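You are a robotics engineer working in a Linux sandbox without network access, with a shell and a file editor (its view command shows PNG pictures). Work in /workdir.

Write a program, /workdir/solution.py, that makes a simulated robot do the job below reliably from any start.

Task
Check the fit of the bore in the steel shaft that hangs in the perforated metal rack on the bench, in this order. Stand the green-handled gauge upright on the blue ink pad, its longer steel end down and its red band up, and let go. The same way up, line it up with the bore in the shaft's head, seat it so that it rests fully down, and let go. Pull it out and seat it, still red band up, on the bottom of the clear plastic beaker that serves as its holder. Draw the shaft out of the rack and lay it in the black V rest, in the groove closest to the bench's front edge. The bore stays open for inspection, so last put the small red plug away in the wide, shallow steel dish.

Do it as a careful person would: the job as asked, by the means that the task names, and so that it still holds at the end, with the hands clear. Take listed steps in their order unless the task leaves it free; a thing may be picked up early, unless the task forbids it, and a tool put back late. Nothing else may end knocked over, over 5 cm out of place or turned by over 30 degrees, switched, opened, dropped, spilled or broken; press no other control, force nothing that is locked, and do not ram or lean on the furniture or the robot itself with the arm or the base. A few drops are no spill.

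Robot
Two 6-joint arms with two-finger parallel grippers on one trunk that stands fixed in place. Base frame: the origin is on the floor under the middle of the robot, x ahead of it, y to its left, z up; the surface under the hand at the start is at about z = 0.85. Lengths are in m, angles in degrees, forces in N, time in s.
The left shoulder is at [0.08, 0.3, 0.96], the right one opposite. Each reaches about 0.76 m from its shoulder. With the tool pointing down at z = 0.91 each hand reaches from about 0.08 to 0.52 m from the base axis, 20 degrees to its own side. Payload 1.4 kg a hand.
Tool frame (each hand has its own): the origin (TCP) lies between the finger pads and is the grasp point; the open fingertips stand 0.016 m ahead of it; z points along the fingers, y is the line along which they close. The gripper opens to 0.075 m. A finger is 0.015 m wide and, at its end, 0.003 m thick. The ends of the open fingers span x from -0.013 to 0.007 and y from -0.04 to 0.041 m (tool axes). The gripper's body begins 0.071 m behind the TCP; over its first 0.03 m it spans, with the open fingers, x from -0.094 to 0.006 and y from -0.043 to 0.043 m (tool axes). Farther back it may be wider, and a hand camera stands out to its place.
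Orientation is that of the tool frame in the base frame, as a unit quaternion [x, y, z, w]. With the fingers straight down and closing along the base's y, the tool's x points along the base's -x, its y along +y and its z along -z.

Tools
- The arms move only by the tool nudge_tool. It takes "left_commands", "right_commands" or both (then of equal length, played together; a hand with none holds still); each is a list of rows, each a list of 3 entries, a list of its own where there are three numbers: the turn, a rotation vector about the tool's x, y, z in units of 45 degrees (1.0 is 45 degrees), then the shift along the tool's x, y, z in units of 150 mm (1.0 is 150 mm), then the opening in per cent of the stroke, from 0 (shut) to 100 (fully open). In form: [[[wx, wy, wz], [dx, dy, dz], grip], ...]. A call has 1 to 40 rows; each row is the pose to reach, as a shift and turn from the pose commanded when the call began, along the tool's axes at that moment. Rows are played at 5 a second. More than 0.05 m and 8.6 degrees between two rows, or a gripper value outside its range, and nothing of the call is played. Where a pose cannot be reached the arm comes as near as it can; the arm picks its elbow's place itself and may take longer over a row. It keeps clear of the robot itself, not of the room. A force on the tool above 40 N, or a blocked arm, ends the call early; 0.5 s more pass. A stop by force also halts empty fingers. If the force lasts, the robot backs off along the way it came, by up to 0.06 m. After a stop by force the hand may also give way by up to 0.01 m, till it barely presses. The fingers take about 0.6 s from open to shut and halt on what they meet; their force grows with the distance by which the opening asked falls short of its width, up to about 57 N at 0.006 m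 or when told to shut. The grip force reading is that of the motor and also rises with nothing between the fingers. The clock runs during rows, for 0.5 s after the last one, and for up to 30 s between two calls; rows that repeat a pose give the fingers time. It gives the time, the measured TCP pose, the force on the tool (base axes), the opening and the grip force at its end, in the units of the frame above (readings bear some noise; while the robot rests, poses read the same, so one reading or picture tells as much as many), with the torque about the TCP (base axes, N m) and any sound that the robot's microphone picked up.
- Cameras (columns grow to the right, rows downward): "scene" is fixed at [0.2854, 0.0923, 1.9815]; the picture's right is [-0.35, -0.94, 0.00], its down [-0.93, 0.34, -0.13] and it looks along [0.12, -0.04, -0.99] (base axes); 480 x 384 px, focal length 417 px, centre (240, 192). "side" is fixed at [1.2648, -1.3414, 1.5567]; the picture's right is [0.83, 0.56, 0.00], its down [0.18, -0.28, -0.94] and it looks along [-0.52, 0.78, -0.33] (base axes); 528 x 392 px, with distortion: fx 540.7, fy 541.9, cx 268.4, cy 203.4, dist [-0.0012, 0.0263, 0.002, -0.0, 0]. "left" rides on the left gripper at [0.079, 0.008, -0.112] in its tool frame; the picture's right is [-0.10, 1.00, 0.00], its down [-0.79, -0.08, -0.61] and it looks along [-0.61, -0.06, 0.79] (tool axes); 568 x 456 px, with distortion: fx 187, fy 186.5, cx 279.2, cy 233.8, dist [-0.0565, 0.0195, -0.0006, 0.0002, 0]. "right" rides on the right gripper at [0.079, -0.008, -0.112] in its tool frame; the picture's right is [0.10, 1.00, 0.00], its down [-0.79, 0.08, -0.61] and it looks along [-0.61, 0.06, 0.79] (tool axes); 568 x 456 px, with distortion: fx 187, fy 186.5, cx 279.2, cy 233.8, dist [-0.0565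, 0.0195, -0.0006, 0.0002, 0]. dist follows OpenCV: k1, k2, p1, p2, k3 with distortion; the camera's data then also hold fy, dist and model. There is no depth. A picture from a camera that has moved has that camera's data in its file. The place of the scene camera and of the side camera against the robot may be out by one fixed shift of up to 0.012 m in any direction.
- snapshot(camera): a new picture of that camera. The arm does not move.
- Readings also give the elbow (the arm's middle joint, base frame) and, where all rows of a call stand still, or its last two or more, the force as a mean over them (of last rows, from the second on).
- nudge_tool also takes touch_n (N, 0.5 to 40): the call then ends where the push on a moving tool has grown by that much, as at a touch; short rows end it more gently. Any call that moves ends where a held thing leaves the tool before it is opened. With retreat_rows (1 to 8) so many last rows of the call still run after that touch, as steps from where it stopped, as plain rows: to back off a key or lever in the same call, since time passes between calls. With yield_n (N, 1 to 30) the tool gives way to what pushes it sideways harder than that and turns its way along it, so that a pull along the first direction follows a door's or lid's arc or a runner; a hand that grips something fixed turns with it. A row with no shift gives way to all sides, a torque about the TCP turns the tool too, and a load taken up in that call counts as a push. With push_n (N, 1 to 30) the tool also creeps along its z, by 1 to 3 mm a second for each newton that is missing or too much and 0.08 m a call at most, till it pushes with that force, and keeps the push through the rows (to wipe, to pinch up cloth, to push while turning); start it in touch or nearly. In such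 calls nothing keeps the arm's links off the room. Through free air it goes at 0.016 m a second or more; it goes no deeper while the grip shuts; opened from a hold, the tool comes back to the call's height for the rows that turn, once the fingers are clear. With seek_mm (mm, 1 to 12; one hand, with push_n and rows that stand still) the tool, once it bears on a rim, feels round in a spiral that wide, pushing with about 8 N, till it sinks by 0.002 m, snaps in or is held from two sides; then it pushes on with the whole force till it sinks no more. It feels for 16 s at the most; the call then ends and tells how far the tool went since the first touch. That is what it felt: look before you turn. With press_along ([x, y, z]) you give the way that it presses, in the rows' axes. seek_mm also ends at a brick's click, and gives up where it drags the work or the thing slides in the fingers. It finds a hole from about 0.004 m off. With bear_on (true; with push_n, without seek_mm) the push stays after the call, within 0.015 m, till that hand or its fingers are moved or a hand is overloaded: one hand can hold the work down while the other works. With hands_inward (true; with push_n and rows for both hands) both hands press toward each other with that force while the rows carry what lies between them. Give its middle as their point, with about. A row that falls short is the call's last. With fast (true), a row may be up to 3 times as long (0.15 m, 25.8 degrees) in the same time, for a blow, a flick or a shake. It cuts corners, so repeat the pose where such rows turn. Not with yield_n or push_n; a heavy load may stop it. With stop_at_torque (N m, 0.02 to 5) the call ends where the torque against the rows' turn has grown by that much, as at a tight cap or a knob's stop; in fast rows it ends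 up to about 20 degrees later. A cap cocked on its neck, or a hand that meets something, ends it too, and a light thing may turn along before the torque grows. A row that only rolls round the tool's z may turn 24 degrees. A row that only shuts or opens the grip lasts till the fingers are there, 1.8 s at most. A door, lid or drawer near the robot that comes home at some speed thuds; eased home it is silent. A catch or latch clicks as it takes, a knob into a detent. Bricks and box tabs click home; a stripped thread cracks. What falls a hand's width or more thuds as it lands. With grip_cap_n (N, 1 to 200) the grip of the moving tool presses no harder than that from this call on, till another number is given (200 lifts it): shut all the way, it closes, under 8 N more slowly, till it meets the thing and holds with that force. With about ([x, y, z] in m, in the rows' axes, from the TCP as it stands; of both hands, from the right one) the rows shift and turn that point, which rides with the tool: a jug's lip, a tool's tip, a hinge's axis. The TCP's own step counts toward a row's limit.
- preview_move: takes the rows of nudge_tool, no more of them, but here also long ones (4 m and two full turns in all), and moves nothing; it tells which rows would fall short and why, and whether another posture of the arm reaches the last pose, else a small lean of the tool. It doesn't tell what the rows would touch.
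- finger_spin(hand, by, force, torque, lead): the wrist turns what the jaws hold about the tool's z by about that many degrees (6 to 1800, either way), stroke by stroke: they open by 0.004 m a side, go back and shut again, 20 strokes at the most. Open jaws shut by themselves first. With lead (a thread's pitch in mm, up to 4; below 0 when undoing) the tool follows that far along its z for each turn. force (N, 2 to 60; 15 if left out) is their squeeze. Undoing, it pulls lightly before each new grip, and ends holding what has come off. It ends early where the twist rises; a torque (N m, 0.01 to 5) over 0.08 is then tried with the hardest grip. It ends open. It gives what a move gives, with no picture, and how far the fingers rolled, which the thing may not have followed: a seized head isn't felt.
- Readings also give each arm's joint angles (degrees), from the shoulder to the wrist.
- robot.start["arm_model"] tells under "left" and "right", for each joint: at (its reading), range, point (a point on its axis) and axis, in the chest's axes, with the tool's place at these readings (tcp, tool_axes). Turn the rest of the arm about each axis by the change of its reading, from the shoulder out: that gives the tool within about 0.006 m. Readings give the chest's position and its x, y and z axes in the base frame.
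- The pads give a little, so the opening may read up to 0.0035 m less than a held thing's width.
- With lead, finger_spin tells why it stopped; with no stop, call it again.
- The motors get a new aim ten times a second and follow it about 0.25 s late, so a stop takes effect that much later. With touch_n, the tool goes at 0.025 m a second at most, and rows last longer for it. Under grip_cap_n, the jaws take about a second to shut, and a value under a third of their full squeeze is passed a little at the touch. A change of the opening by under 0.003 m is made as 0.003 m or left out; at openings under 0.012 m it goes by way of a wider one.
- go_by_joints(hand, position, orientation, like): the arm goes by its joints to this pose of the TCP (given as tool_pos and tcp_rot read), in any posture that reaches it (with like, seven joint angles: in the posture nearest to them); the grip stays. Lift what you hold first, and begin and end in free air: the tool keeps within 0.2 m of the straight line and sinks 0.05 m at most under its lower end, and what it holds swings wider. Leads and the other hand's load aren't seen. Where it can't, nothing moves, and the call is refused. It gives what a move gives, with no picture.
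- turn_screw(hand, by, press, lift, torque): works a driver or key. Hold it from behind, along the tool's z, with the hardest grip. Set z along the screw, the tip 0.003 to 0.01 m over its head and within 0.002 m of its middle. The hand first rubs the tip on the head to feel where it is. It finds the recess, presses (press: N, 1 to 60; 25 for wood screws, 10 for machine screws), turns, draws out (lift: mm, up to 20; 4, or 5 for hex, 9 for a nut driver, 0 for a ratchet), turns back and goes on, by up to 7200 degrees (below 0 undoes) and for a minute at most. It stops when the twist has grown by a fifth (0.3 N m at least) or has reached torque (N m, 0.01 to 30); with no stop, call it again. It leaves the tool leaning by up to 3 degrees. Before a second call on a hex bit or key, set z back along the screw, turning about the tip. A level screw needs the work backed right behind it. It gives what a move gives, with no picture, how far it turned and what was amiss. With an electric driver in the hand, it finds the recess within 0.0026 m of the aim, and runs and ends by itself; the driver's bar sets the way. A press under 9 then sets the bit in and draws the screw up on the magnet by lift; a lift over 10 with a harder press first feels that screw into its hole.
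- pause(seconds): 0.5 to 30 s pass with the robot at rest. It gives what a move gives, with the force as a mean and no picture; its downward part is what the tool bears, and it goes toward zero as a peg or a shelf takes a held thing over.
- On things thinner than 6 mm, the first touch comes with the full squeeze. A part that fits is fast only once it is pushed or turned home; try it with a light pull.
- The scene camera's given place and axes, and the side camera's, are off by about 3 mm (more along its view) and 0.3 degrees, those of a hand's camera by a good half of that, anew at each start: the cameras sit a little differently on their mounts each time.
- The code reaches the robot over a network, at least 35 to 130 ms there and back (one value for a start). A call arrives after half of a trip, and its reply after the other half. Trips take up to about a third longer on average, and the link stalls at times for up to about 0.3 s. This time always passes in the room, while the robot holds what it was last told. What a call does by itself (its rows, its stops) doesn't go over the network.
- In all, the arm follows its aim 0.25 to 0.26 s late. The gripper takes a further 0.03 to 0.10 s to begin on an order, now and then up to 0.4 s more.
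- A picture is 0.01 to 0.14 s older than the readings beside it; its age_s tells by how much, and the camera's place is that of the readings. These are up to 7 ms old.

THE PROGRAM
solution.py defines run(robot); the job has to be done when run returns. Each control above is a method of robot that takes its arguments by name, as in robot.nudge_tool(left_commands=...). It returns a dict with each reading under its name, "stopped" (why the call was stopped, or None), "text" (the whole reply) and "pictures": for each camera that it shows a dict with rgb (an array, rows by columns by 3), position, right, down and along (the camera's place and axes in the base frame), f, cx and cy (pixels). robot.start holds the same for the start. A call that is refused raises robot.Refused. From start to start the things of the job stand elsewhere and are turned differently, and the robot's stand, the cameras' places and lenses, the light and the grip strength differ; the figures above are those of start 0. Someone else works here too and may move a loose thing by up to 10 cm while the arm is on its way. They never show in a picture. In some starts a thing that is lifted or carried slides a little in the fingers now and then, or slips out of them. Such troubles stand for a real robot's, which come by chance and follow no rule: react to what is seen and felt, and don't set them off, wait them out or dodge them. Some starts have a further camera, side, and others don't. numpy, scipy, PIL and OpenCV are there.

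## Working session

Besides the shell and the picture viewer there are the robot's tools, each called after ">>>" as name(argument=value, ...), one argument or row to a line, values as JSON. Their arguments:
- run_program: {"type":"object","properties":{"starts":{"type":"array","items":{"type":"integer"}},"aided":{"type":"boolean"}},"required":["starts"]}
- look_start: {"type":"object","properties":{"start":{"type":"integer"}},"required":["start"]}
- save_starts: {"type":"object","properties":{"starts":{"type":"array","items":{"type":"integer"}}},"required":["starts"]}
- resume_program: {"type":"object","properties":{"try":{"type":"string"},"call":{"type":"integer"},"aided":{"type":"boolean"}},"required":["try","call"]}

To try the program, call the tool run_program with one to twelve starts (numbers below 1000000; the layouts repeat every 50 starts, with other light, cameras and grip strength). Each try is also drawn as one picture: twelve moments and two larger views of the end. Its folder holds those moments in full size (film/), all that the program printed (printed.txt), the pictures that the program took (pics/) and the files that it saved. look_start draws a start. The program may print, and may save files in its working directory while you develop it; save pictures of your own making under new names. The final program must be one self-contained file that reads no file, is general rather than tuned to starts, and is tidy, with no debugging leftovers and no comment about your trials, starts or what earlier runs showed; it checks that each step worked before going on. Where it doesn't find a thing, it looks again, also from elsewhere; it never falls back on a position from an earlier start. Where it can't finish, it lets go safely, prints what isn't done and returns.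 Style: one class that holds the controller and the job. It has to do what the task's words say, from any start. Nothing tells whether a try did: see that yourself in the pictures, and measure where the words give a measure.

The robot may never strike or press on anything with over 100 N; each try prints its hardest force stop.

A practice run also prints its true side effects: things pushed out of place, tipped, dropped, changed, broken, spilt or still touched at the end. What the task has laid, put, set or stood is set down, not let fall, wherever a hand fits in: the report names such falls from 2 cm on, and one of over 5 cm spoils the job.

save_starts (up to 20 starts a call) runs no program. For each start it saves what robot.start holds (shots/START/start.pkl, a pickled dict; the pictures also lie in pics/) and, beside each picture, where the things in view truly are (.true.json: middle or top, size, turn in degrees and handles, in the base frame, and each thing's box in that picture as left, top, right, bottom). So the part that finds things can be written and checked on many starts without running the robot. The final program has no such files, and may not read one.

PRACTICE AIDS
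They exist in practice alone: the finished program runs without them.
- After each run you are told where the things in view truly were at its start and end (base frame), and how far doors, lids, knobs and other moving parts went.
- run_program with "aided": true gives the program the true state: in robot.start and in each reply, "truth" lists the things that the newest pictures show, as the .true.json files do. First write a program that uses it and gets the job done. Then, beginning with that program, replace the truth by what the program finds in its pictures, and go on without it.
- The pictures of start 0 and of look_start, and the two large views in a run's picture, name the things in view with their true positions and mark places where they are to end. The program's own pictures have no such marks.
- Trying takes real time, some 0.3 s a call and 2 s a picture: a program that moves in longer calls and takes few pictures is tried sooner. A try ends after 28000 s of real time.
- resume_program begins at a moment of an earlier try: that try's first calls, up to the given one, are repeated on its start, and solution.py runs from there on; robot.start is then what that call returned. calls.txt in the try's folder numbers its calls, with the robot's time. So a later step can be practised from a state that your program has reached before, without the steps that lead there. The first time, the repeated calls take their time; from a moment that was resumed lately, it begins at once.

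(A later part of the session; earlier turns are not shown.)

View /workdir/v/a.png

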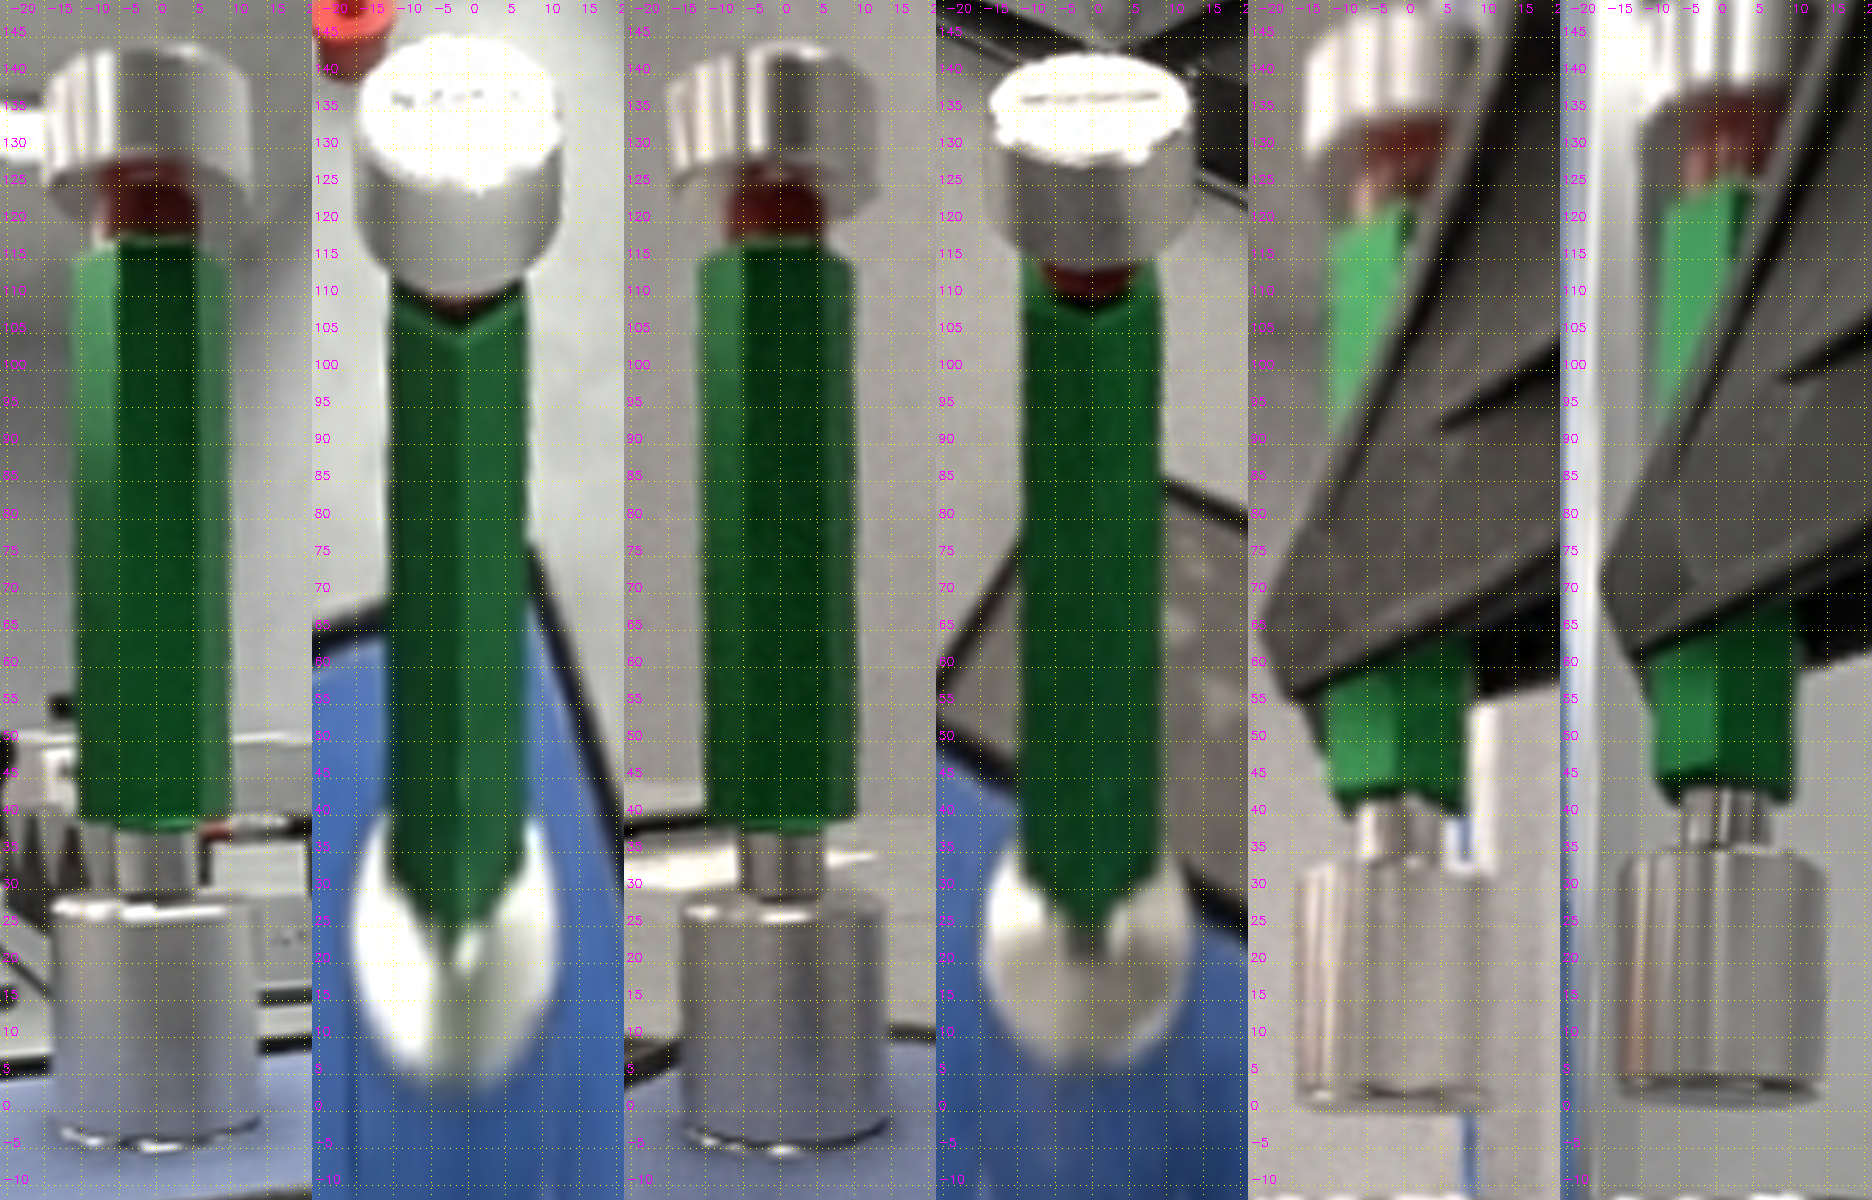

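```bash
cd /workdir; ls; wc -l src/*.py; cat src/a_geometry.py src/b_things.py
```

```text
dev
pics
runs
shots
solution.py
src
src_old
start0
v
  207 src/a_geometry.py
  126 src/b_things.py
  351 src/c_vision.py
  309 src/d_motion.py
   86 src/e_survey.py
  116 src/f_plan.py
  128 src/g_job.py
 1323 total
"""Plug-gauge check of a shaft's bore with a two-armed robot.

The rack's grid of holes serves as the measuring frame: the fixed camera and both arms are
calibrated on it, things are found by fitting their outlines to the pictures, and grips and
paths are chosen by testing reach and clearance.  Poses are 4 x 4 matrices in metres; a
thing's frame has its origin in the middle of its foot and z along its axis.
"""
import heapq
import itertools
from types import SimpleNamespace as Record

import cv2
import numpy as np
from scipy.optimize import least_squares
from scipy.spatial.transform import Rotation

DEG = np.pi / 180
HANDS = {"left": 1, "right": -1}
OTHER = {"left": "right", "right": "left"}

# The arm: link offsets, joint ranges, and how far each joint trails its command.
SHOULDER, UPPER_ARM, FOREARM, WRIST = 0.02, 0.264, (-0.06, 0.0, 0.245), 0.074
TOOL = (0.044, 0.0, 0.1663)
ELBOW_STRAIGHT = np.arctan2(-FOREARM[0], FOREARM[2])
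JOINT_LOW = np.array([-110, -70, 22, -88, -88, -118]) * DEG
JOINT_HIGH = np.array([110, 118, 165, 88, 88, 118]) * DEG
JOINT_DRAG = np.array([0.2, 0.55, 0.35, 0.35, 0.2, 0.2]) * DEG
JOINT_STIFFNESS = np.array([80.0, 80.0, 80.0, 10.0, 10.0, 10.0])
STROKE = 0.075

# An arm's errors: six joint zeros, the shift of its foot, the turn and shift of its camera.
ERROR_MEAN = np.r_[np.array([0, 0.5, 0, 1.5, 0, 0]) * DEG, np.zeros(9)]
ERROR_SPREAD = np.r_[np.array([0.6, 0.6, 0.7, 3, 2.5, 4]) * DEG, 0.012, 0.012, 0.004,
                     [0.15 * DEG] * 3, [0.0015] * 3]
SCENE_SPREAD = np.r_[[0.3 * DEG] * 3, [0.006] * 3]
SIGHTING_SPREAD = np.r_[[0.25 * DEG] * 3, [0.001] * 3]

# Where a hand stops to calibrate: reach, height, then swing, yaw, pitch and roll in degrees.
CALIBRATION_STOPS = [(0.52, 1.14, 12, -35, 30, -60), (0.58, 1.12, 0, 0, 20, 0),
                     (0.47, 1.13, -12, 25, 42, 60), (0.32, 1.08, 20, -45, 52, 0)]

# Where a thing may change hands, and what that costs against an awkward grip.
HANDOVER_POINTS = [(0.44, 0.0, 1.1), (0.42, 0.1, 1.08), (0.42, -0.1, 1.08), (0.38, 0.0, 1.04)]
HANDOVER_COST = 2.5

# What the gripper hides from its camera: a finger's corners and the edge of the body.
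FINGER_HULL = np.array([(0.009, -0.002, 0.018), (0.009, 0.005, 0.018), (-0.012, -0.002, 0.018),
                        (0.009, -0.002, -0.075), (0.009, 0.024, -0.075),
                        (-0.09, -0.002, -0.071), (-0.09, 0.024, -0.071)])
BODY_EDGE = (0.006, 0.0, -0.064)

# Balls (x, y, z, radius) that cover a finger, from its inner face outward, and the hand.
FINGER_BALLS = np.array(
    [(x, r * 0.7, z, r) for z, r, xs in [(0.0135, 0.0025, (0.004, -0.007)),
                                         (0.000, 0.004, (0.003, -0.011)),
                                         (-0.016, 0.006, (0.001, -0.021)),
                                         (-0.036, 0.009, (-0.002, -0.020, -0.038)),
                                         (-0.062, 0.016, (-0.008, -0.036, -0.064))] for x in xs])
HAND_BALLS = np.array(
    [(x, y, -0.084, 0.018) for x in (-0.012, -0.044, -0.077) for y in (-0.03, 0.03)]
    + [(-0.044, 0, -0.118, 0.036), (-0.044, 0, -0.166, 0.04), (0.086, 0, -0.123, 0.022)]
    + [(x, 0, -0.127, 0.011) for x in (0.01, 0.032, 0.054)])


def shift(offset):
    """Poses that shift by the given vectors."""
    offset = np.asarray(offset, float)
    pose = np.tile(np.eye(4), offset.shape[:-1] + (1, 1))
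    pose[..., :3, 3] = offset
    return pose


def turn(axis, angle):
    """Poses that turn about the axis "x", "y" or "z"."""
    angle = np.asarray(angle, float)
    i, j = {"x": (1, 2), "y": (2, 0), "z": (0, 1)}[axis]
    pose = np.tile(np.eye(4), angle.shape + (1, 1))
    pose[..., i, i] = pose[..., j, j] = np.cos(angle)
    pose[..., j, i] = np.sin(angle)
    pose[..., i, j] = -np.sin(angle)
    return pose


def twist(six):
    """Poses from a rotation vector followed by a shift."""
    six = np.asarray(six, float)
    pose = shift(six[..., 3:])
    turns = Rotation.from_rotvec(six[..., :3].reshape(-1, 3)).as_matrix()
    pose[..., :3, :3] = turns.reshape(six.shape[:-1] + (3, 3))
    return pose


def untwist(pose):
    """The rotation vectors and shifts of poses."""
    turns = Rotation.from_matrix(pose[..., :3, :3].reshape(-1, 3, 3)).as_rotvec()
    return np.concatenate([turns.reshape(pose.shape[:-2] + (3,)), pose[..., :3, 3]], -1)


def inverse(pose):
    return np.linalg.inv(pose)


def place(pose):
    return pose[..., :3, 3]


def axis_of(pose):
    return pose[..., :3, 2]


def carry(pose, points):
    """Points (..., n, 3) given in the frames of poses (..., 4, 4), in the outer frame."""
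    return points @ np.swapaxes(pose[..., :3, :3], -1, -2) + pose[..., None, :3, 3]


def length(vector):
    return np.linalg.norm(vector, axis=-1)


def lift(height):
    return shift(np.multiply.outer(height, [0, 0, 1.0]))


def aim(point, yaw, pitch, roll=0.0):
    """A tool pose: pitch counts downward from level, and at roll 0 the camera hangs below."""
    return shift(point) @ turn("z", yaw) @ turn("y", np.pi / 2 + pitch) @ turn("z", roll)


def between(first, last, count):
    """Poses along the straight way from first to last, without the first."""
    return first @ twist(np.outer(np.arange(1, count + 1) / count, untwist(inverse(first) @ last)))


def combinations(*ranges):
    return [grid.ravel() for grid in np.meshgrid(*ranges, indexing="ij")]


def links(joints):
    """The frames of the six joints and of the tool, from the arm's foot."""
    frames = [turn("z", joints[..., 0])]
    offsets = [(SHOULDER, 0, 0), (0, 0, UPPER_ARM), FOREARM, (0, 0, WRIST), (0, 0, 0)]
    for index, (offset, axis) in enumerate(zip(offsets, "yyyxz"), 1):
        frames.append(frames[-1] @ shift(offset) @ turn(axis, joints[..., index]))
    return frames + [frames[-1] @ shift(TOOL)]


def solve_joints(pose):
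    """The joint angles, elbow up, for tool poses from the arm's foot."""
    wrist = place(pose) - pose[..., :3, :3] @ TOOL
    swing = np.arctan2(wrist[..., 1], wrist[..., 0])
    rest = turn("z", -swing) @ pose
    dip = np.arctan2(-rest[..., 2, 2], rest[..., 0, 2]) + np.pi / 2
    out = np.hypot(wrist[..., 0], wrist[..., 1]) - SHOULDER - WRIST * np.sin(dip)
    up = wrist[..., 2] - WRIST * np.cos(dip)
    fore = length(FOREARM)
    bend = np.arccos(np.clip((out ** 2 + up ** 2 - UPPER_ARM ** 2 - fore ** 2)
                             / (2 * UPPER_ARM * fore), -1, 1))
    lean = np.arctan2(out, up) - np.arctan2(fore * np.sin(bend), UPPER_ARM + fore * np.cos(bend))
    elbow = bend + ELBOW_STRAIGHT
    return np.stack([swing, lean, elbow, dip - lean - elbow,
                     -np.arcsin(np.clip(rest[..., 1, 2], -1, 1)),
                     np.arctan2(rest[..., 1, 0], rest[..., 1, 1])], -1)


def arm_balls(joints, gap, load=None):
    """Centres and radii of the balls that cover an arm, and its load if it has one."""
    frames = links(joints)
    finger = FINGER_BALLS + np.multiply.outer(gap, [[0, 0.5, 0, 0]])
    parts = [(frames[1], [(0, 0, z, 0.045) for z in (0.13, 0.2, UPPER_ARM)]),
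             (frames[2], [(FOREARM[0], 0, z, 0.038) for z in (0.05, 0.115, 0.18)]),
             (frames[3], [(0, 0, 0, 0.042), (-0.06, 0, WRIST, 0.04), (-0.05, 0, 0.03, 0.03)]),
             (frames[6], HAND_BALLS)] + ([] if load is None else [(frames[6], load)])
    parts = [(frame, np.asarray(balls)) for frame, balls in parts]
    centres = [carry(frame, balls[..., :3]) for frame, balls
               in parts + [(frames[6], finger), (frames[6], finger * [1, -1, 1, 1])]]
    radii = [balls[:, 3] for _, balls in parts] + 2 * [FINGER_BALLS[:, 3]]
    return np.concatenate(centres, -2), np.concatenate(radii)


def box(low, high):
    """An obstacle: a box square to the base."""
    low, high = np.array(low), np.array(high)
    return Record(inward=shift(-(low + high) / 2), half=(high - low) / 2, ring=None)


def tube(pose, radius, bottom, top, hollow=None):
    """An obstacle: a cylinder about the z of a pose, hollow out to the given radius."""
    ring = 0.0 if hollow is None else (radius + hollow) / 2
    return Record(inward=inverse(pose @ lift((bottom + top) / 2)), ring=ring,
                  half=np.array([radius - ring, (top - bottom) / 2]))


def distance_to(solid, points):
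    """Signed distances of points from an obstacle."""
    local = carry(solid.inward, points.reshape(-1, 3)).T
    if solid.ring is not None:
        local = np.stack([np.hypot(local[0], local[1]) - solid.ring, local[2]])
    beyond = np.abs(local) - solid.half[:, None]
    outside = np.sqrt((np.maximum(beyond, 0) ** 2).sum(0))
    return (outside + np.minimum(beyond.max(0), 0)).reshape(points.shape[:-1])


def apart(points, centres, radii):
    """The distances of points from the nearest of some balls."""
    squares = ((points ** 2).sum(-1)[..., None] + (centres ** 2).sum(-1)[..., None, :]
               - 2 * points @ np.swapaxes(centres, -1, -2))
    return (np.sqrt(np.maximum(squares, 0)) - radii).min(-1)


# The bench and the rack.
BENCH, RACK_SHELF, RACK_TOP = 0.85, 0.8803, 0.990
RACK_GRID, HOLE_PITCH, RACK_MARGIN = (4, 6), (0.084, 0.0794), np.array([0.0557, 0.0596, 0.0])
HOLE_RADIUS, SLOT_HALF = 0.02175, 0.0136

# Round things, section by section: (bottom, top, radius at the bottom, radius at the top).
SHAPES = {
    "gauge": [(0.0, 0.030, 0.0125, 0.0125), (0.030, 0.040, 0.005, 0.005),
              (0.040, 0.116, 0.0098, 0.0098), (0.116, 0.124, 0.007, 0.007),
              (0.124, 0.137, 0.013, 0.013)],
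    "shaft": [(0.0, 0.027, 0.005, 0.005), (0.027, 0.050, 0.012, 0.012),
              (0.050, 0.082, 0.009, 0.009), (0.082, 0.125, 0.016, 0.016),
              (0.125, 0.132, 0.0195, 0.0195), (0.132, 0.137, 0.0235, 0.0235),
              (0.137, 0.179, 0.0215, 0.0215)],
    "plug": [(0.0, 0.017, 0.013, 0.013), (0.017, 0.020, 0.017, 0.017),
             (0.020, 0.034, 0.006, 0.006)],
    "beaker": [(0.001, 0.084, 0.027, 0.032)],
    "dish": [(0.0, 0.040, 0.066, 0.0725)],
}
LYING_GAUGE = lift(0.0125) @ turn("y", -np.pi / 2) @ lift(-0.0685)
PAD_SIZE, PAD_TOP = (0.106, 0.067), 0.014

# The V rest, from the middle of its front groove: each row's y, and its height over the bench.
REST_ROWS, BLOCK_THICKNESS = ((0.054, 0.043), (-0.063, 0.030)), 0.022
GROOVE_PITCH, GROOVE_DEPTH = 0.06, 0.022

# How things look: which sections have which kind of edges, and spots (x, y, z, weight) that
# have a shade or, with a weight below zero, lack it.
OUTLINES = {"gauge": {"green": [2], "all": [0, 1, 4]}, "shaft": {"all": range(7)},
            "plug": {"red": range(3)}, "beaker": {"faint": [0]}, "dish": {"all": [0]}}
SPOTS = {
    "gauge": {"green": [(0, 0, z, 2) for z in (0.05, 0.064, 0.078, 0.092, 0.106)],
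              "red": [(0, 0, 0.120, 4)]},
    "plug": {"red": [(x, y, 0.016, 2) for x in (-0.007, 0.007) for y in (-0.007, 0.007)]},
    "pad": {"blue": [(x, y, PAD_TOP, 2) for x in (-0.038, 0, 0.038) for y in (-0.02, 0.02)]
            + [(x, y, PAD_TOP, -2) for x, y in ((0.07, 0), (-0.07, 0), (0, 0.05), (0, -0.05))]},
    "rest": {"dark": [(x, y, z, w) for x in np.arange(-0.015, 0.14, 0.03) for y, z, w in
                      [(y, height / 2, 2) for y, height in REST_ROWS] + [(-0.004, 0.004, -1)]]},
}

# Where things may be held: the place along the axis, the width there, and a cost.
HOLDS = {"gauge": [(0.055, 0.018, 0.3), (0.07, 0.018, 0.0), (0.085, 0.018, 0.0),
                   (0.1, 0.018, 0.3), (0.1305, 0.025, 0.6)],
         "shaft": [(0.096, 0.032, 0.4), (0.103, 0.032, 0.2), (0.11, 0.032, 0.0),
                   (0.157, 0.043, 0.5), (0.164, 0.043, 0.7)],
         "plug": [(0.0185, 0.034, 0.0), (0.029, 0.012, 1.5)]}
BACK_OFF = 0.055
WEIGHTS = {"gauge": 2.0, "shaft": 7.5, "plug": 0.0}

# How well a thing's model has to fit for the thing to count as seen.
CERTAINTY = {"gauge": 0.3, "shaft": 0.24, "plug": 0.4, "pad": 0.35, "beaker": 0.27, "dish": 0.3,
             "rest": 0.3}
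WORK_AREA = np.array([(0.3, -0.65), (0.8, 0.55)])

# Where things rest: what bears them, their pose on it, how far they rise to come clear, and
# how much wider than the thing the fingers open there.
SEATS = {"bench": Record(bearer=None, pose=np.eye(4), rise=0.04, spare=0.034),
         "pad": Record(bearer="pad", pose=lift(PAD_TOP), rise=0.03, spare=0.04),
         "bore": Record(bearer="shaft", pose=lift(0.141), rise=0.052, spare=0.04),
         "beaker": Record(bearer="beaker", pose=lift(0.004), rise=0.096, spare=0.04),
         "rest": Record(bearer="rest", rise=0.045, spare=0.016,
                        pose=shift([0, 0.094, 0.0385]) @ turn("x", np.pi / 2)),
         "dish": Record(bearer="dish", pose=lift(0.003), rise=0.055, spare=0.02)}
STEPS = [("gauge", "pad", "stand the gauge on the ink pad"),
         ("gauge", "bore", "seat the gauge in the shaft's bore"),
         ("gauge", "beaker", "seat the gauge in the beaker"),
         ("shaft", "rest", "lay the shaft in the V rest's front groove"),
         ("plug", "dish", "put the plug in the dish")]


def solids_of(name, pose):
    """The obstacles that stand for a thing."""
    if name == "pad":
        tin = box((-0.056, -0.037, 0), (0.056, 0.037, PAD_TOP + 0.002))
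        tin.inward = tin.inward @ inverse(pose)
        return [tin]
    if name == "rest":
        low, high = place(pose) - [0.03, 0.011, 0], place(pose) + [0.15, 0.011, 0]
        return [box(low + [-0.004, -0.09, 0], high + [0, 0.07, 0.004])] + [
            box(low + [0, y, 0], high + [0, y, height]) for y, height in REST_ROWS]
    return [tube(pose, max(radii), bottom, top, min(radii) - 0.003 if len(SHAPES[name]) == 1
                 else None) for bottom, top, *radii in SHAPES[name]]


def balls_of(name, pose):
    """Balls (x, y, z, radius) that cover a thing."""
    balls = np.array([(0, 0, z, radius + 0.002) for bottom, top, radius, _ in SHAPES[name]
                      for z in np.linspace(bottom, top, 3 + int((top - bottom) / 0.02))[1:-1]])
    return np.c_[carry(pose, balls[:, :3]), balls[:, 3]]


def grips_of(name):
    """Tool poses in a thing's frame at which the fingers meet just the section that they hold."""
    index, lean, short = combinations(range(len(HOLDS[name])), np.arange(-30, 211, 10) * DEG,
                                      (-0.004, 0.0, 0.004, 0.008))
    height, width, cost = np.array(HOLDS[name])[index].T
    poses = (lift(height) @ aim([0, 0, 0], 0, lean) @ shift([0.003, 0, 0]) @ lift(-short))
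    good = np.ones(len(poses), bool)
    for bottom, top, radius, _ in SHAPES[name]:
        across, along = combinations(np.linspace(-1, 1, 7), np.linspace(bottom, top, 12))
        chord = np.sqrt(np.maximum(radius ** 2 - width ** 2 / 4, 0))
        points = np.stack(np.broadcast_arrays(np.outer(chord, across), 0, along), -1)
        x, _, z = np.moveaxis(carry(inverse(poses), points), -1, 0)
        on_finger = (z < 0.019) & (x < 0.01) & (x > np.minimum(z, 0) - 0.018)
        good &= ~(on_finger.any(1) & (radius > width / 2 + 0.0015))
    cost = cost + (np.maximum(short, 0) / 0.008) ** 2 + 0.1 * (short >= 0)
    return Record(poses=poses[good], width=width[good], cost=cost[good], height=height[good],
                  lean=lean[good])


def site_at(kind, pose):
    """A place where a thing rests, with the thing's poses on the way out."""
    seat = SEATS[kind]
    return Record(kind=kind, path=lift(np.linspace(0, seat.rise, 3)) @ pose, spare=seat.spare, cost=0)


def rack_sites(pose, shoulder):
    """Ways to draw the shaft from the rack: up, then leaning more or less toward a shoulder."""
    hole = np.r_[place(pose)[:2], RACK_TOP]
    toward = shift(hole) @ turn("z", np.arctan2(*(shoulder - hole)[1::-1]))
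    rises, shares = np.array([0, 0.03, 0.06, 0.09, 0.12, 0.148]), np.array([0, 0, 0.5, 1, 1, 1])
    return [Record(kind="rack", spare=0.04, cost=(lean / 20) ** 2,
                   path=toward @ turn("y", shares * lean * DEG) @ lift(rises) @ inverse(toward)
                   @ pose) for lean in (0, 10, 18, 26)]
```

```bash
cd /workdir; cat src/c_vision.py
```

```text
def new_view(picture):
    """A picture with its camera's pose (x right, y down, z along) and lens."""
    pose = shift(picture["position"])
    axes = np.array([picture["right"], picture["down"], picture["along"]], float).T
    pose[:3, :3] = Rotation.from_matrix(axes).as_matrix()
    rgb = np.asarray(picture["rgb"], np.uint8)
    return Record(rgb=rgb, pose=pose, free=np.ones(rgb.shape[:2], np.uint8), fields={},
                  focal=np.array([picture["f"], picture.get("fy", picture["f"])]),
                  centre=np.array([picture["cx"], picture["cy"]]) - 0.5,
                  lens=np.array(picture.get("dist", np.zeros(5)), float))


def project(view, points):
    """The pixels of points; those that the lens can't show land far outside the picture."""
    local = ((points - place(view.pose)) @ view.pose[:3, :3]).astype(np.float32)
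    depth = np.maximum(local[..., 2], 1e-3)
    x, y = np.clip(local[..., 0] / depth, -4, 4), np.clip(local[..., 1] / depth, -4, 4)
    if view.lens.any():
        k1, k2, p1, p2, k3 = view.lens.tolist()
        r2 = x * x + y * y
        grow = 1 + r2 * (k1 + r2 * (k2 + r2 * k3))
        x, y = (x * grow + 2 * p1 * x * y + p2 * (r2 + 2 * x * x),
                y * grow + 2 * p2 * x * y + p1 * (r2 + 2 * y * y))
    pixels = np.stack([x, y], -1) * view.focal + view.centre
    return np.where(local[..., 2:] > 0.01, np.clip(pixels, -9999, 9999), -9999).astype(np.float32)


def sample(image, pixels, method=cv2.INTER_LINEAR):
    """The image at pixels (m, n, 2); zero outside it."""
    return np.concatenate([cv2.remap(image, part, None, method)
                           for part in np.array_split(pixels, 1 + len(pixels) // 30000)])


def shade(view, kind):
    """How "red", "green", "blue" or "dark" each pixel is, from 0 to 1, whatever the light."""
    image = np.log(cv2.GaussianBlur(view.rgb.astype(np.float32), (0, 0), 0.6) + 12)
    if kind == "dark":
        grey = image.max(2)
        return np.clip((np.percentile(grey[::4, ::4], 75) - grey - 0.4) / 0.7, 0, 1)
    image -= np.median((image - image.mean(2, keepdims=True))[::4, ::4], axis=(0, 1))
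    channel = ["red", "green", "blue"].index(kind)
    return np.clip((image[..., channel] - np.delete(image, channel, 2).mean(2)) / 0.5, 0, 1)


def field(view, kind):
    """A view's shade and edges of one kind: "all" edges, "faint" ones, or those of a shade."""
    if kind not in view.fields:
        if kind in ("all", "faint"):
            image = np.log(view.rgb.astype(np.float32) + 25).mean(2)
        else:
            image = shade(view, kind).astype(np.float32)
        floor = {"all": 0.012, "faint": 0.005}.get(kind, 0.08)
        smooth = cv2.GaussianBlur(image, (0, 0), 0.8)
        slope = np.dstack([cv2.Sobel(smooth, -1, 1, 0), cv2.Sobel(smooth, -1, 0, 1)]) / 8
        slope *= view.free[..., None]
        gx, gy = slope[..., 0], slope[..., 1]
        power = gx * gx + gy * gy
        weight = power / (cv2.dilate(power, np.ones((3, 3))) + 1e-12) / (power + floor ** 2)
        layers = np.dstack([(gx * gx - gy * gy) * weight, 2 * gx * gy * weight, image * view.free])
        view.fields[kind] = Record(slope=slope, floor=floor, layers={0: layers})
    return view.fields[kind]


def trace(term, poses):
    """A term's pixels, unit normals and weights, with its thing at each of the poses."""
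    pixels = project(term.view, carry(poses, term.points))
    weights = term.weights * sample(term.view.free, pixels, cv2.INTER_NEAREST)
    if term.directions is None:
        return pixels, None, weights
    along = project(term.view, carry(poses, term.points + 0.001 * term.directions)) - pixels
    return pixels, along[..., ::-1] * [-1, 1] / (length(along)[..., None] + 1e-6), weights


def agreement(terms, poses, blur, doubt=1.0):
    """How well outlines lie on edges and spots on their shade, from about 0 to 1."""
    total, count = np.zeros(len(poses)), doubt
    for term in terms:
        layers = field(term.view, term.kind).layers
        if blur not in layers:
            gain = np.sqrt(1 + blur * blur / 1.2)
            layers[blur] = cv2.GaussianBlur(layers[0], (0, 0), blur) * np.float32([gain, gain, 1])
        pixels, normals, weights = trace(term, poses)
        seen = sample(layers[blur], pixels)
        if normals is None:
            match = seen[..., 2]
        else:
            nx, ny = normals[..., 0], normals[..., 1]
            match = seen[..., 0] * (nx * nx - ny * ny) + seen[..., 1] * 2 * nx * ny
        total, count = total + (match * weights).sum(-1), count + np.maximum(weights, 0).sum(-1)
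    return total / count


def terms_of(model, views, pose):
    return [term for view in views for term in model(view, pose) if len(term.points)]


def thinned(terms, count):
    """The same terms with about so many outline points in all."""
    step = 1 + sum(len(term.points) for term in terms) // count
    return [term if term.directions is None else Record(
        view=term.view, kind=term.kind, points=term.points[::step],
        directions=term.directions[::step], weights=term.weights[::step] * step) for term in terms]


def search(terms, moved, spread, blurs, seed):
    """The parameters, about zero within their spread, at which the terms agree best."""
    random, elite, crowd = np.random.default_rng(seed), 24, 500
    trials = spread * random.standard_normal((4 * crowd, len(spread)))
    trials[0] = 0
    doubt = 1 + 0.2 * sum(np.abs(term.weights).sum() for term in terms)
    for blur in np.repeat(blurs, 2):
        merit = (agreement(terms, moved(trials), blur, doubt)
                 - 0.004 * ((trials / spread) ** 2).sum(1))
        best = trials[np.argsort(-merit)[:elite]]
        a, b, c, d = random.integers(0, elite, (4, crowd))
        trials = (best[np.minimum(a, b)] + 0.5 * (best[c] - best[d]) * random.random((crowd, 1))
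                  + 0.15 * blur / blurs[0] * spread * random.standard_normal((crowd, len(spread)))
                  * random.random((crowd, 1)))
        trials[:elite] = best
    return best[0]


def nearest_edges(edges, pixels, normals, reach):
    """For points of an outline: how far along the normal an edge lies, and how clear it is."""
    steps = np.arange(-reach, reach + 0.01, 0.5)
    slope = sample(edges.slope, (pixels[:, None] + normals[:, None] * steps[:, None])
                   .astype(np.float32), cv2.INTER_CUBIC)
    across = np.abs((slope * normals[:, None]).sum(-1))
    inner = across[:, 1:-1]
    peak = ((inner >= across[:, :-2]) & (inner > across[:, 2:])
            & (inner > 0.88 * length(slope)[:, 1:-1]))
    merit = peak * inner / (inner + 2 * edges.floor) * np.exp(-(steps[1:-1] / reach) ** 2)
    index = merit.argmax(1) + 1
    before, top, after = (across[np.arange(len(index)), index + k] for k in (-1, 0, 1))
    fine = 0.25 * np.clip((before - after) / np.minimum(before - 2 * top + after, -1e-9), -2, 2)
    return steps[index] + fine, (merit.max(1) > 0) * top ** 2 / (top ** 2 + edges.floor ** 2)


def refine(terms, moved, found, spread):
    """Draws the outlines onto the nearest edges."""
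    terms = [term for term in terms if term.directions is not None]
    for reach in (4, 3, 2.5, 2, 2) if terms else ():
        rows, poses = [], moved(found + np.vstack([0 * spread, np.diag(spread / 100)]))
        for term in terms:
            pixels, normals, weights = trace(term, poses)
            slopes = 100 * ((pixels[1:] - pixels[0]) * normals[0]).sum(-1).T
            misses, clear = nearest_edges(field(term.view, term.kind), pixels[0], normals[0], reach)
            rows.append((slopes, misses, clear * weights[0] * (np.abs(slopes).max(1) < 200)))
        slopes, misses, weights = map(np.concatenate, zip(*rows))
        step = np.zeros(len(spread))
        for _ in range(4):
            trust = weights / (1 + ((misses - slopes @ step) / (0.25 * reach)) ** 2)
            step = np.linalg.solve(slopes.T @ (slopes * trust[:, None]) + np.eye(len(spread)),
                                   slopes.T @ (trust * misses) - found / spread)
        found = found + step * spread
    return found


def fit(model, views, guess, pivot, spread, blurs=(3, 2, 1), seed=0):
    """The pose near a guess at which a model fits the views best, and how well it fits there.

    The spread tells how far the thing may be turned about and shifted along the pivot's axes.
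    """
    spread = np.maximum(spread, 1e-6)

    def moved(trials):
        return pivot @ twist(trials) @ inverse(pivot) @ guess

    found = search(thinned(terms_of(model, views, guess), 300), moved, spread, blurs, seed)
    pose = moved(refine(terms_of(model, views, moved(found)), moved, found, spread))
    return pose, agreement(terms_of(model, views, pose), pose[None], 1, 4.0)[0]


def circles(rings, count):
    """Points and tangents on level circles, each given by its height and radius."""
    angle, (height, radius) = np.arange(count) * 2 * np.pi / count, np.transpose(rings)[..., None]
    cos, sin = np.cos(angle) + 0 * radius, np.sin(angle) + 0 * radius
    return (np.stack([radius * cos, radius * sin, height + 0 * cos], -1).reshape(-1, 3),
            np.stack([-sin, cos, 0 * cos], -1).reshape(-1, 3) * np.repeat(radius, count)[:, None]
            * 2 * np.pi / count)


def strokes(lines, step):
    """Points and steps along straight lines, given as pairs of ends."""
    points, steps = [np.zeros((0, 3))], [np.zeros((0, 3))]
    for first, last in np.reshape(lines, (-1, 2, 3)):
        count = max(1, int(round(length(last - first) / step)))
        points.append(first + np.outer((np.arange(count) + 0.5) / count, last - first))
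        steps.append(np.tile((last - first) / count, (count, 1)))
    return np.vstack(points), np.vstack(steps)


def rectangle(half_x, half_y, height):
    corners = np.array([(1, 1, 1), (-1, 1, 1), (-1, -1, 1), (1, -1, 1)]) * [half_x, half_y, height]
    return np.stack([corners, np.roll(corners, -1, 0)], 1)


def contour(sections, eye):
    """The rims and flanks of round sections, as seen from a point in their frame."""
    rings = [ring for bottom, top, lower, upper in sections
             for ring in ((bottom, lower), (top, upper))]
    flanks = []
    for bottom, top, lower, upper in sections:
        share = (lower + (upper - lower) * (eye[2] - bottom) / (top - bottom)) / length(eye[:2])
        for side in (1, -1) if abs(share) < 1 else ():
            spin = turn("z", np.arctan2(eye[1], eye[0]) + side * np.arccos(share))
            flanks.append(carry(spin, np.array([(lower, 0, bottom), (upper, 0, top)])))
    count = 16 + int(800 * max(radius for _, radius in rings))
    return [np.vstack(part) for part in zip(circles(rings, count), strokes(flanks, 0.003))]


def blocked(view, points, solids, way=1):
    """Whether the line of sight passes through solids before points (way 1) or behind (-1)."""
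    rays = place(view.pose) - points
    shares = np.minimum(np.geomspace(0.001, 0.3, 30) / length(rays)[:, None], 1)
    along = points[:, None] + way * rays[:, None] * shares[..., None]
    return np.any([distance_to(solid, along).min(1) < -0.0003 for solid in solids]
                  + [np.zeros(len(points), bool)], 0)


def term_of(view, pose, kind, points, steps, weights, screens, backdrops=()):
    """What a view can show of an outline (with steps along it) or of spots (steps None).

    Points behind the screens or before the backdrops are left out, and an outline counts by
    its length in the picture.
    """
    points = np.asarray(points, float)
    placed = carry(pose, points)
    pixels = project(view, placed)
    weights = weights * np.ones(len(points))
    if steps is not None:
        weights *= np.minimum(length(project(view, carry(pose, points + steps)) - pixels) / 4, 1.5)
    shown = sample(view.free, pixels[None], cv2.INTER_NEAREST)[0] > 0
    shown[shown] = ~(blocked(view, placed[shown], screens)
                     | blocked(view, placed[shown], backdrops, -1))
    return Record(view=view, kind=kind, points=points[shown], weights=weights[shown],
                  directions=None if steps is None else (steps / length(steps)[:, None])[shown])


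def rack_model(holes):
    """The rims of the rack's holes, the slots in its shelf, and its front edges."""
    low, high = holes.min(0) - RACK_MARGIN, holes.max(0) + RACK_MARGIN
    rim, round_steps = circles([(0, HOLE_RADIUS)], 24)
    slot, square_steps = strokes(rectangle(SLOT_HALF, SLOT_HALF, RACK_SHELF - RACK_TOP), 0.006)
    front, front_steps = strokes([[(low[0], y, z - 0.003) for y in (low[1], high[1])]
                                  for z in (RACK_TOP, RACK_SHELF)], 0.01)
    points = np.vstack([(holes[:, None] + np.vstack([rim, slot])).reshape(-1, 3), front])
    steps = np.vstack([np.tile(np.vstack([round_steps, square_steps]), (len(holes), 1)),
                       front_steps])

    def model(view, pose):
        rays = place(view.pose) - points
        crossing = points + rays * (RACK_TOP - points[:, 2:]) / np.maximum(rays[:, 2:], 1e-3)
        covered = ((crossing > low - 0.003) & (crossing < high + 0.003))[:, :2].all(1)
        shown = np.where(points[:, 2] < RACK_TOP - 0.01, ~covered, rays[:, 2] > 0.015)
        steep = np.minimum(1, 4 * np.abs(rays[:, 2]) / length(rays))
        return [term_of(view, pose, "all", points[shown], steps[shown], steep[shown], [])]
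    return model


def thing_model(name, screens):
    """A function that gives the terms of a thing in a view, apart from what the screens hide."""
    def model(view, pose):
        eye = place(inverse(pose) @ view.pose)
        size = 0.012 * view.focal[0] / length(eye)
        terms = [term_of(view, pose, kind, np.array(spots)[:, :3], None,
                         np.array(spots)[:, 3] * size / 4, screens)
                 for kind, spots in SPOTS.get(name, {}).items()]
        if name == "pad":
            outline = strokes(rectangle(PAD_SIZE[0] / 2, PAD_SIZE[1] / 2, PAD_TOP), 0.005)
            return terms + [term_of(view, pose, "blue", *outline, 1, screens)]
        if name == "rest":
            return terms + [term_of(view, pose, "dark", *strokes(rest_lines(eye), 0.006), 1, screens)]
        own = solids_of(name, pose) if len(SHAPES[name]) > 1 else []
        for kind, chosen in OUTLINES[name].items():
            backdrops = [own[index] for index in chosen] if kind in ("red", "green") else []
            terms.append(term_of(view, pose, kind, *contour([SHAPES[name][k] for k in chosen], eye),
                                 1, screens + own, backdrops))
        return terms
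    return model


def rest_lines(eye):
    """The outline of the V rest's two rows of blocks: the near foot and the far grooves."""
    lines = []
    for y, height in REST_ROWS:
        near = np.sign(eye[1] - y) * BLOCK_THICKNESS / 2
        lines.append([(-0.029, y + near, 0.004), (2 * GROOVE_PITCH + 0.029, y + near, 0.004)])
        for x, side in zip(*combinations(np.arange(3) * GROOVE_PITCH, (-1, 1))):
            lines.append([(x, y - near, height - GROOVE_DEPTH),
                          (x + side * GROOVE_DEPTH, y - near, height)])
    return lines


def find_rack(view):
    """The middles of the rack's holes as the fixed camera sees them, and how clear they are."""
    step = 0.0025
    xs, ys = np.arange(0.4, 1.25, step), np.arange(-0.6, 0.7, step)
    centres = np.c_[(*combinations(xs, ys), np.full(len(xs) * len(ys), RACK_TOP))]
    rim, steps = circles([(0, HOLE_RADIUS)], 12)
    term = Record(view=view, kind="all", points=rim, directions=steps * 100, weights=1.0)
    shown = sample(view.free, project(view, centres)[:, None], cv2.INTER_NEAREST)[:, 0]
    merit = ((agreement([term], shift(centres), 0.8, 2.0) - 0.15) * shown).reshape(len(xs), -1)
    grid = np.c_[tuple(combinations(*map(range, RACK_GRID)))] * HOLE_PITCH
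    cells = np.rint(grid / step).astype(int)
    rows, columns = merit.shape - cells.max(0)
    total = sum(merit[i:i + rows, j:j + columns] for i, j in cells)
    i, j = np.unravel_index(total.argmax(), total.shape)
    return np.c_[grid + [xs[i], ys[j]], np.full(len(grid), RACK_TOP)], total.max()


def sight_rack(view, holes, pivot, spread):
    """The camera's pose at which the rack fits a view, and how well it fits."""
    model, blurs = rack_model(holes), (5, 3, 2, 1, 0.6)
    motion, _ = max((fit(model, [view], np.eye(4), shift(pivot), spread, blurs, seed)
                     for seed in range(4)), key=lambda found: found[1])
    pose = inverse(motion) @ view.pose
    moved = Record(**{**vars(view), "pose": pose})
    motion, quality = fit(model, [moved], np.eye(4), shift(pivot), spread / 2)
    return inverse(motion) @ pose, quality


def resting(name, x, y, yaw):
    """The poses of a thing that rests on the bench with its middle at x, y."""
    pose = shift(np.stack(np.broadcast_arrays(x, y, BENCH), -1)) @ turn("z", yaw)
    return pose @ LYING_GAUGE if name == "gauge" else pose


def scour(name, views, low, high, count=4):
    """The places and yaws between two corners of the bench where a thing most likely rests."""
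    step, yaws = (0.01, np.arange(0, 360, 20) * DEG) if name in ("gauge", "pad") else (0.005, [0])
    x, y, yaw = combinations(np.arange(low[0], high[0], step), np.arange(low[1], high[1], step), yaws)
    poses, merit = resting(name, x, y, yaw), 0.0
    for view in views:
        if name in SPOTS:
            terms = [Record(view=view, kind=kind, points=np.array(spots)[:, :3], directions=None,
                            weights=np.array(spots)[:, 3]) for kind, spots in SPOTS[name].items()]
        else:
            bottom, top, lower, upper = SHAPES[name][0]
            points, steps = circles([(bottom + 0.002, lower), (top, upper)], 20)
            terms = [Record(view=view, kind=next(iter(OUTLINES[name])), points=points,
                            directions=steps / length(steps)[:, None], weights=1.0)]
        merit += np.maximum(agreement(terms, poses, 1.2, 4.0), 0) ** 2
    found = []
    for _ in range(count):
        best = merit.argmax()
        found.append((x[best], y[best], yaw[best]))
        merit[np.hypot(x - x[best], y - y[best]) < 0.02] = 0
    return found
```

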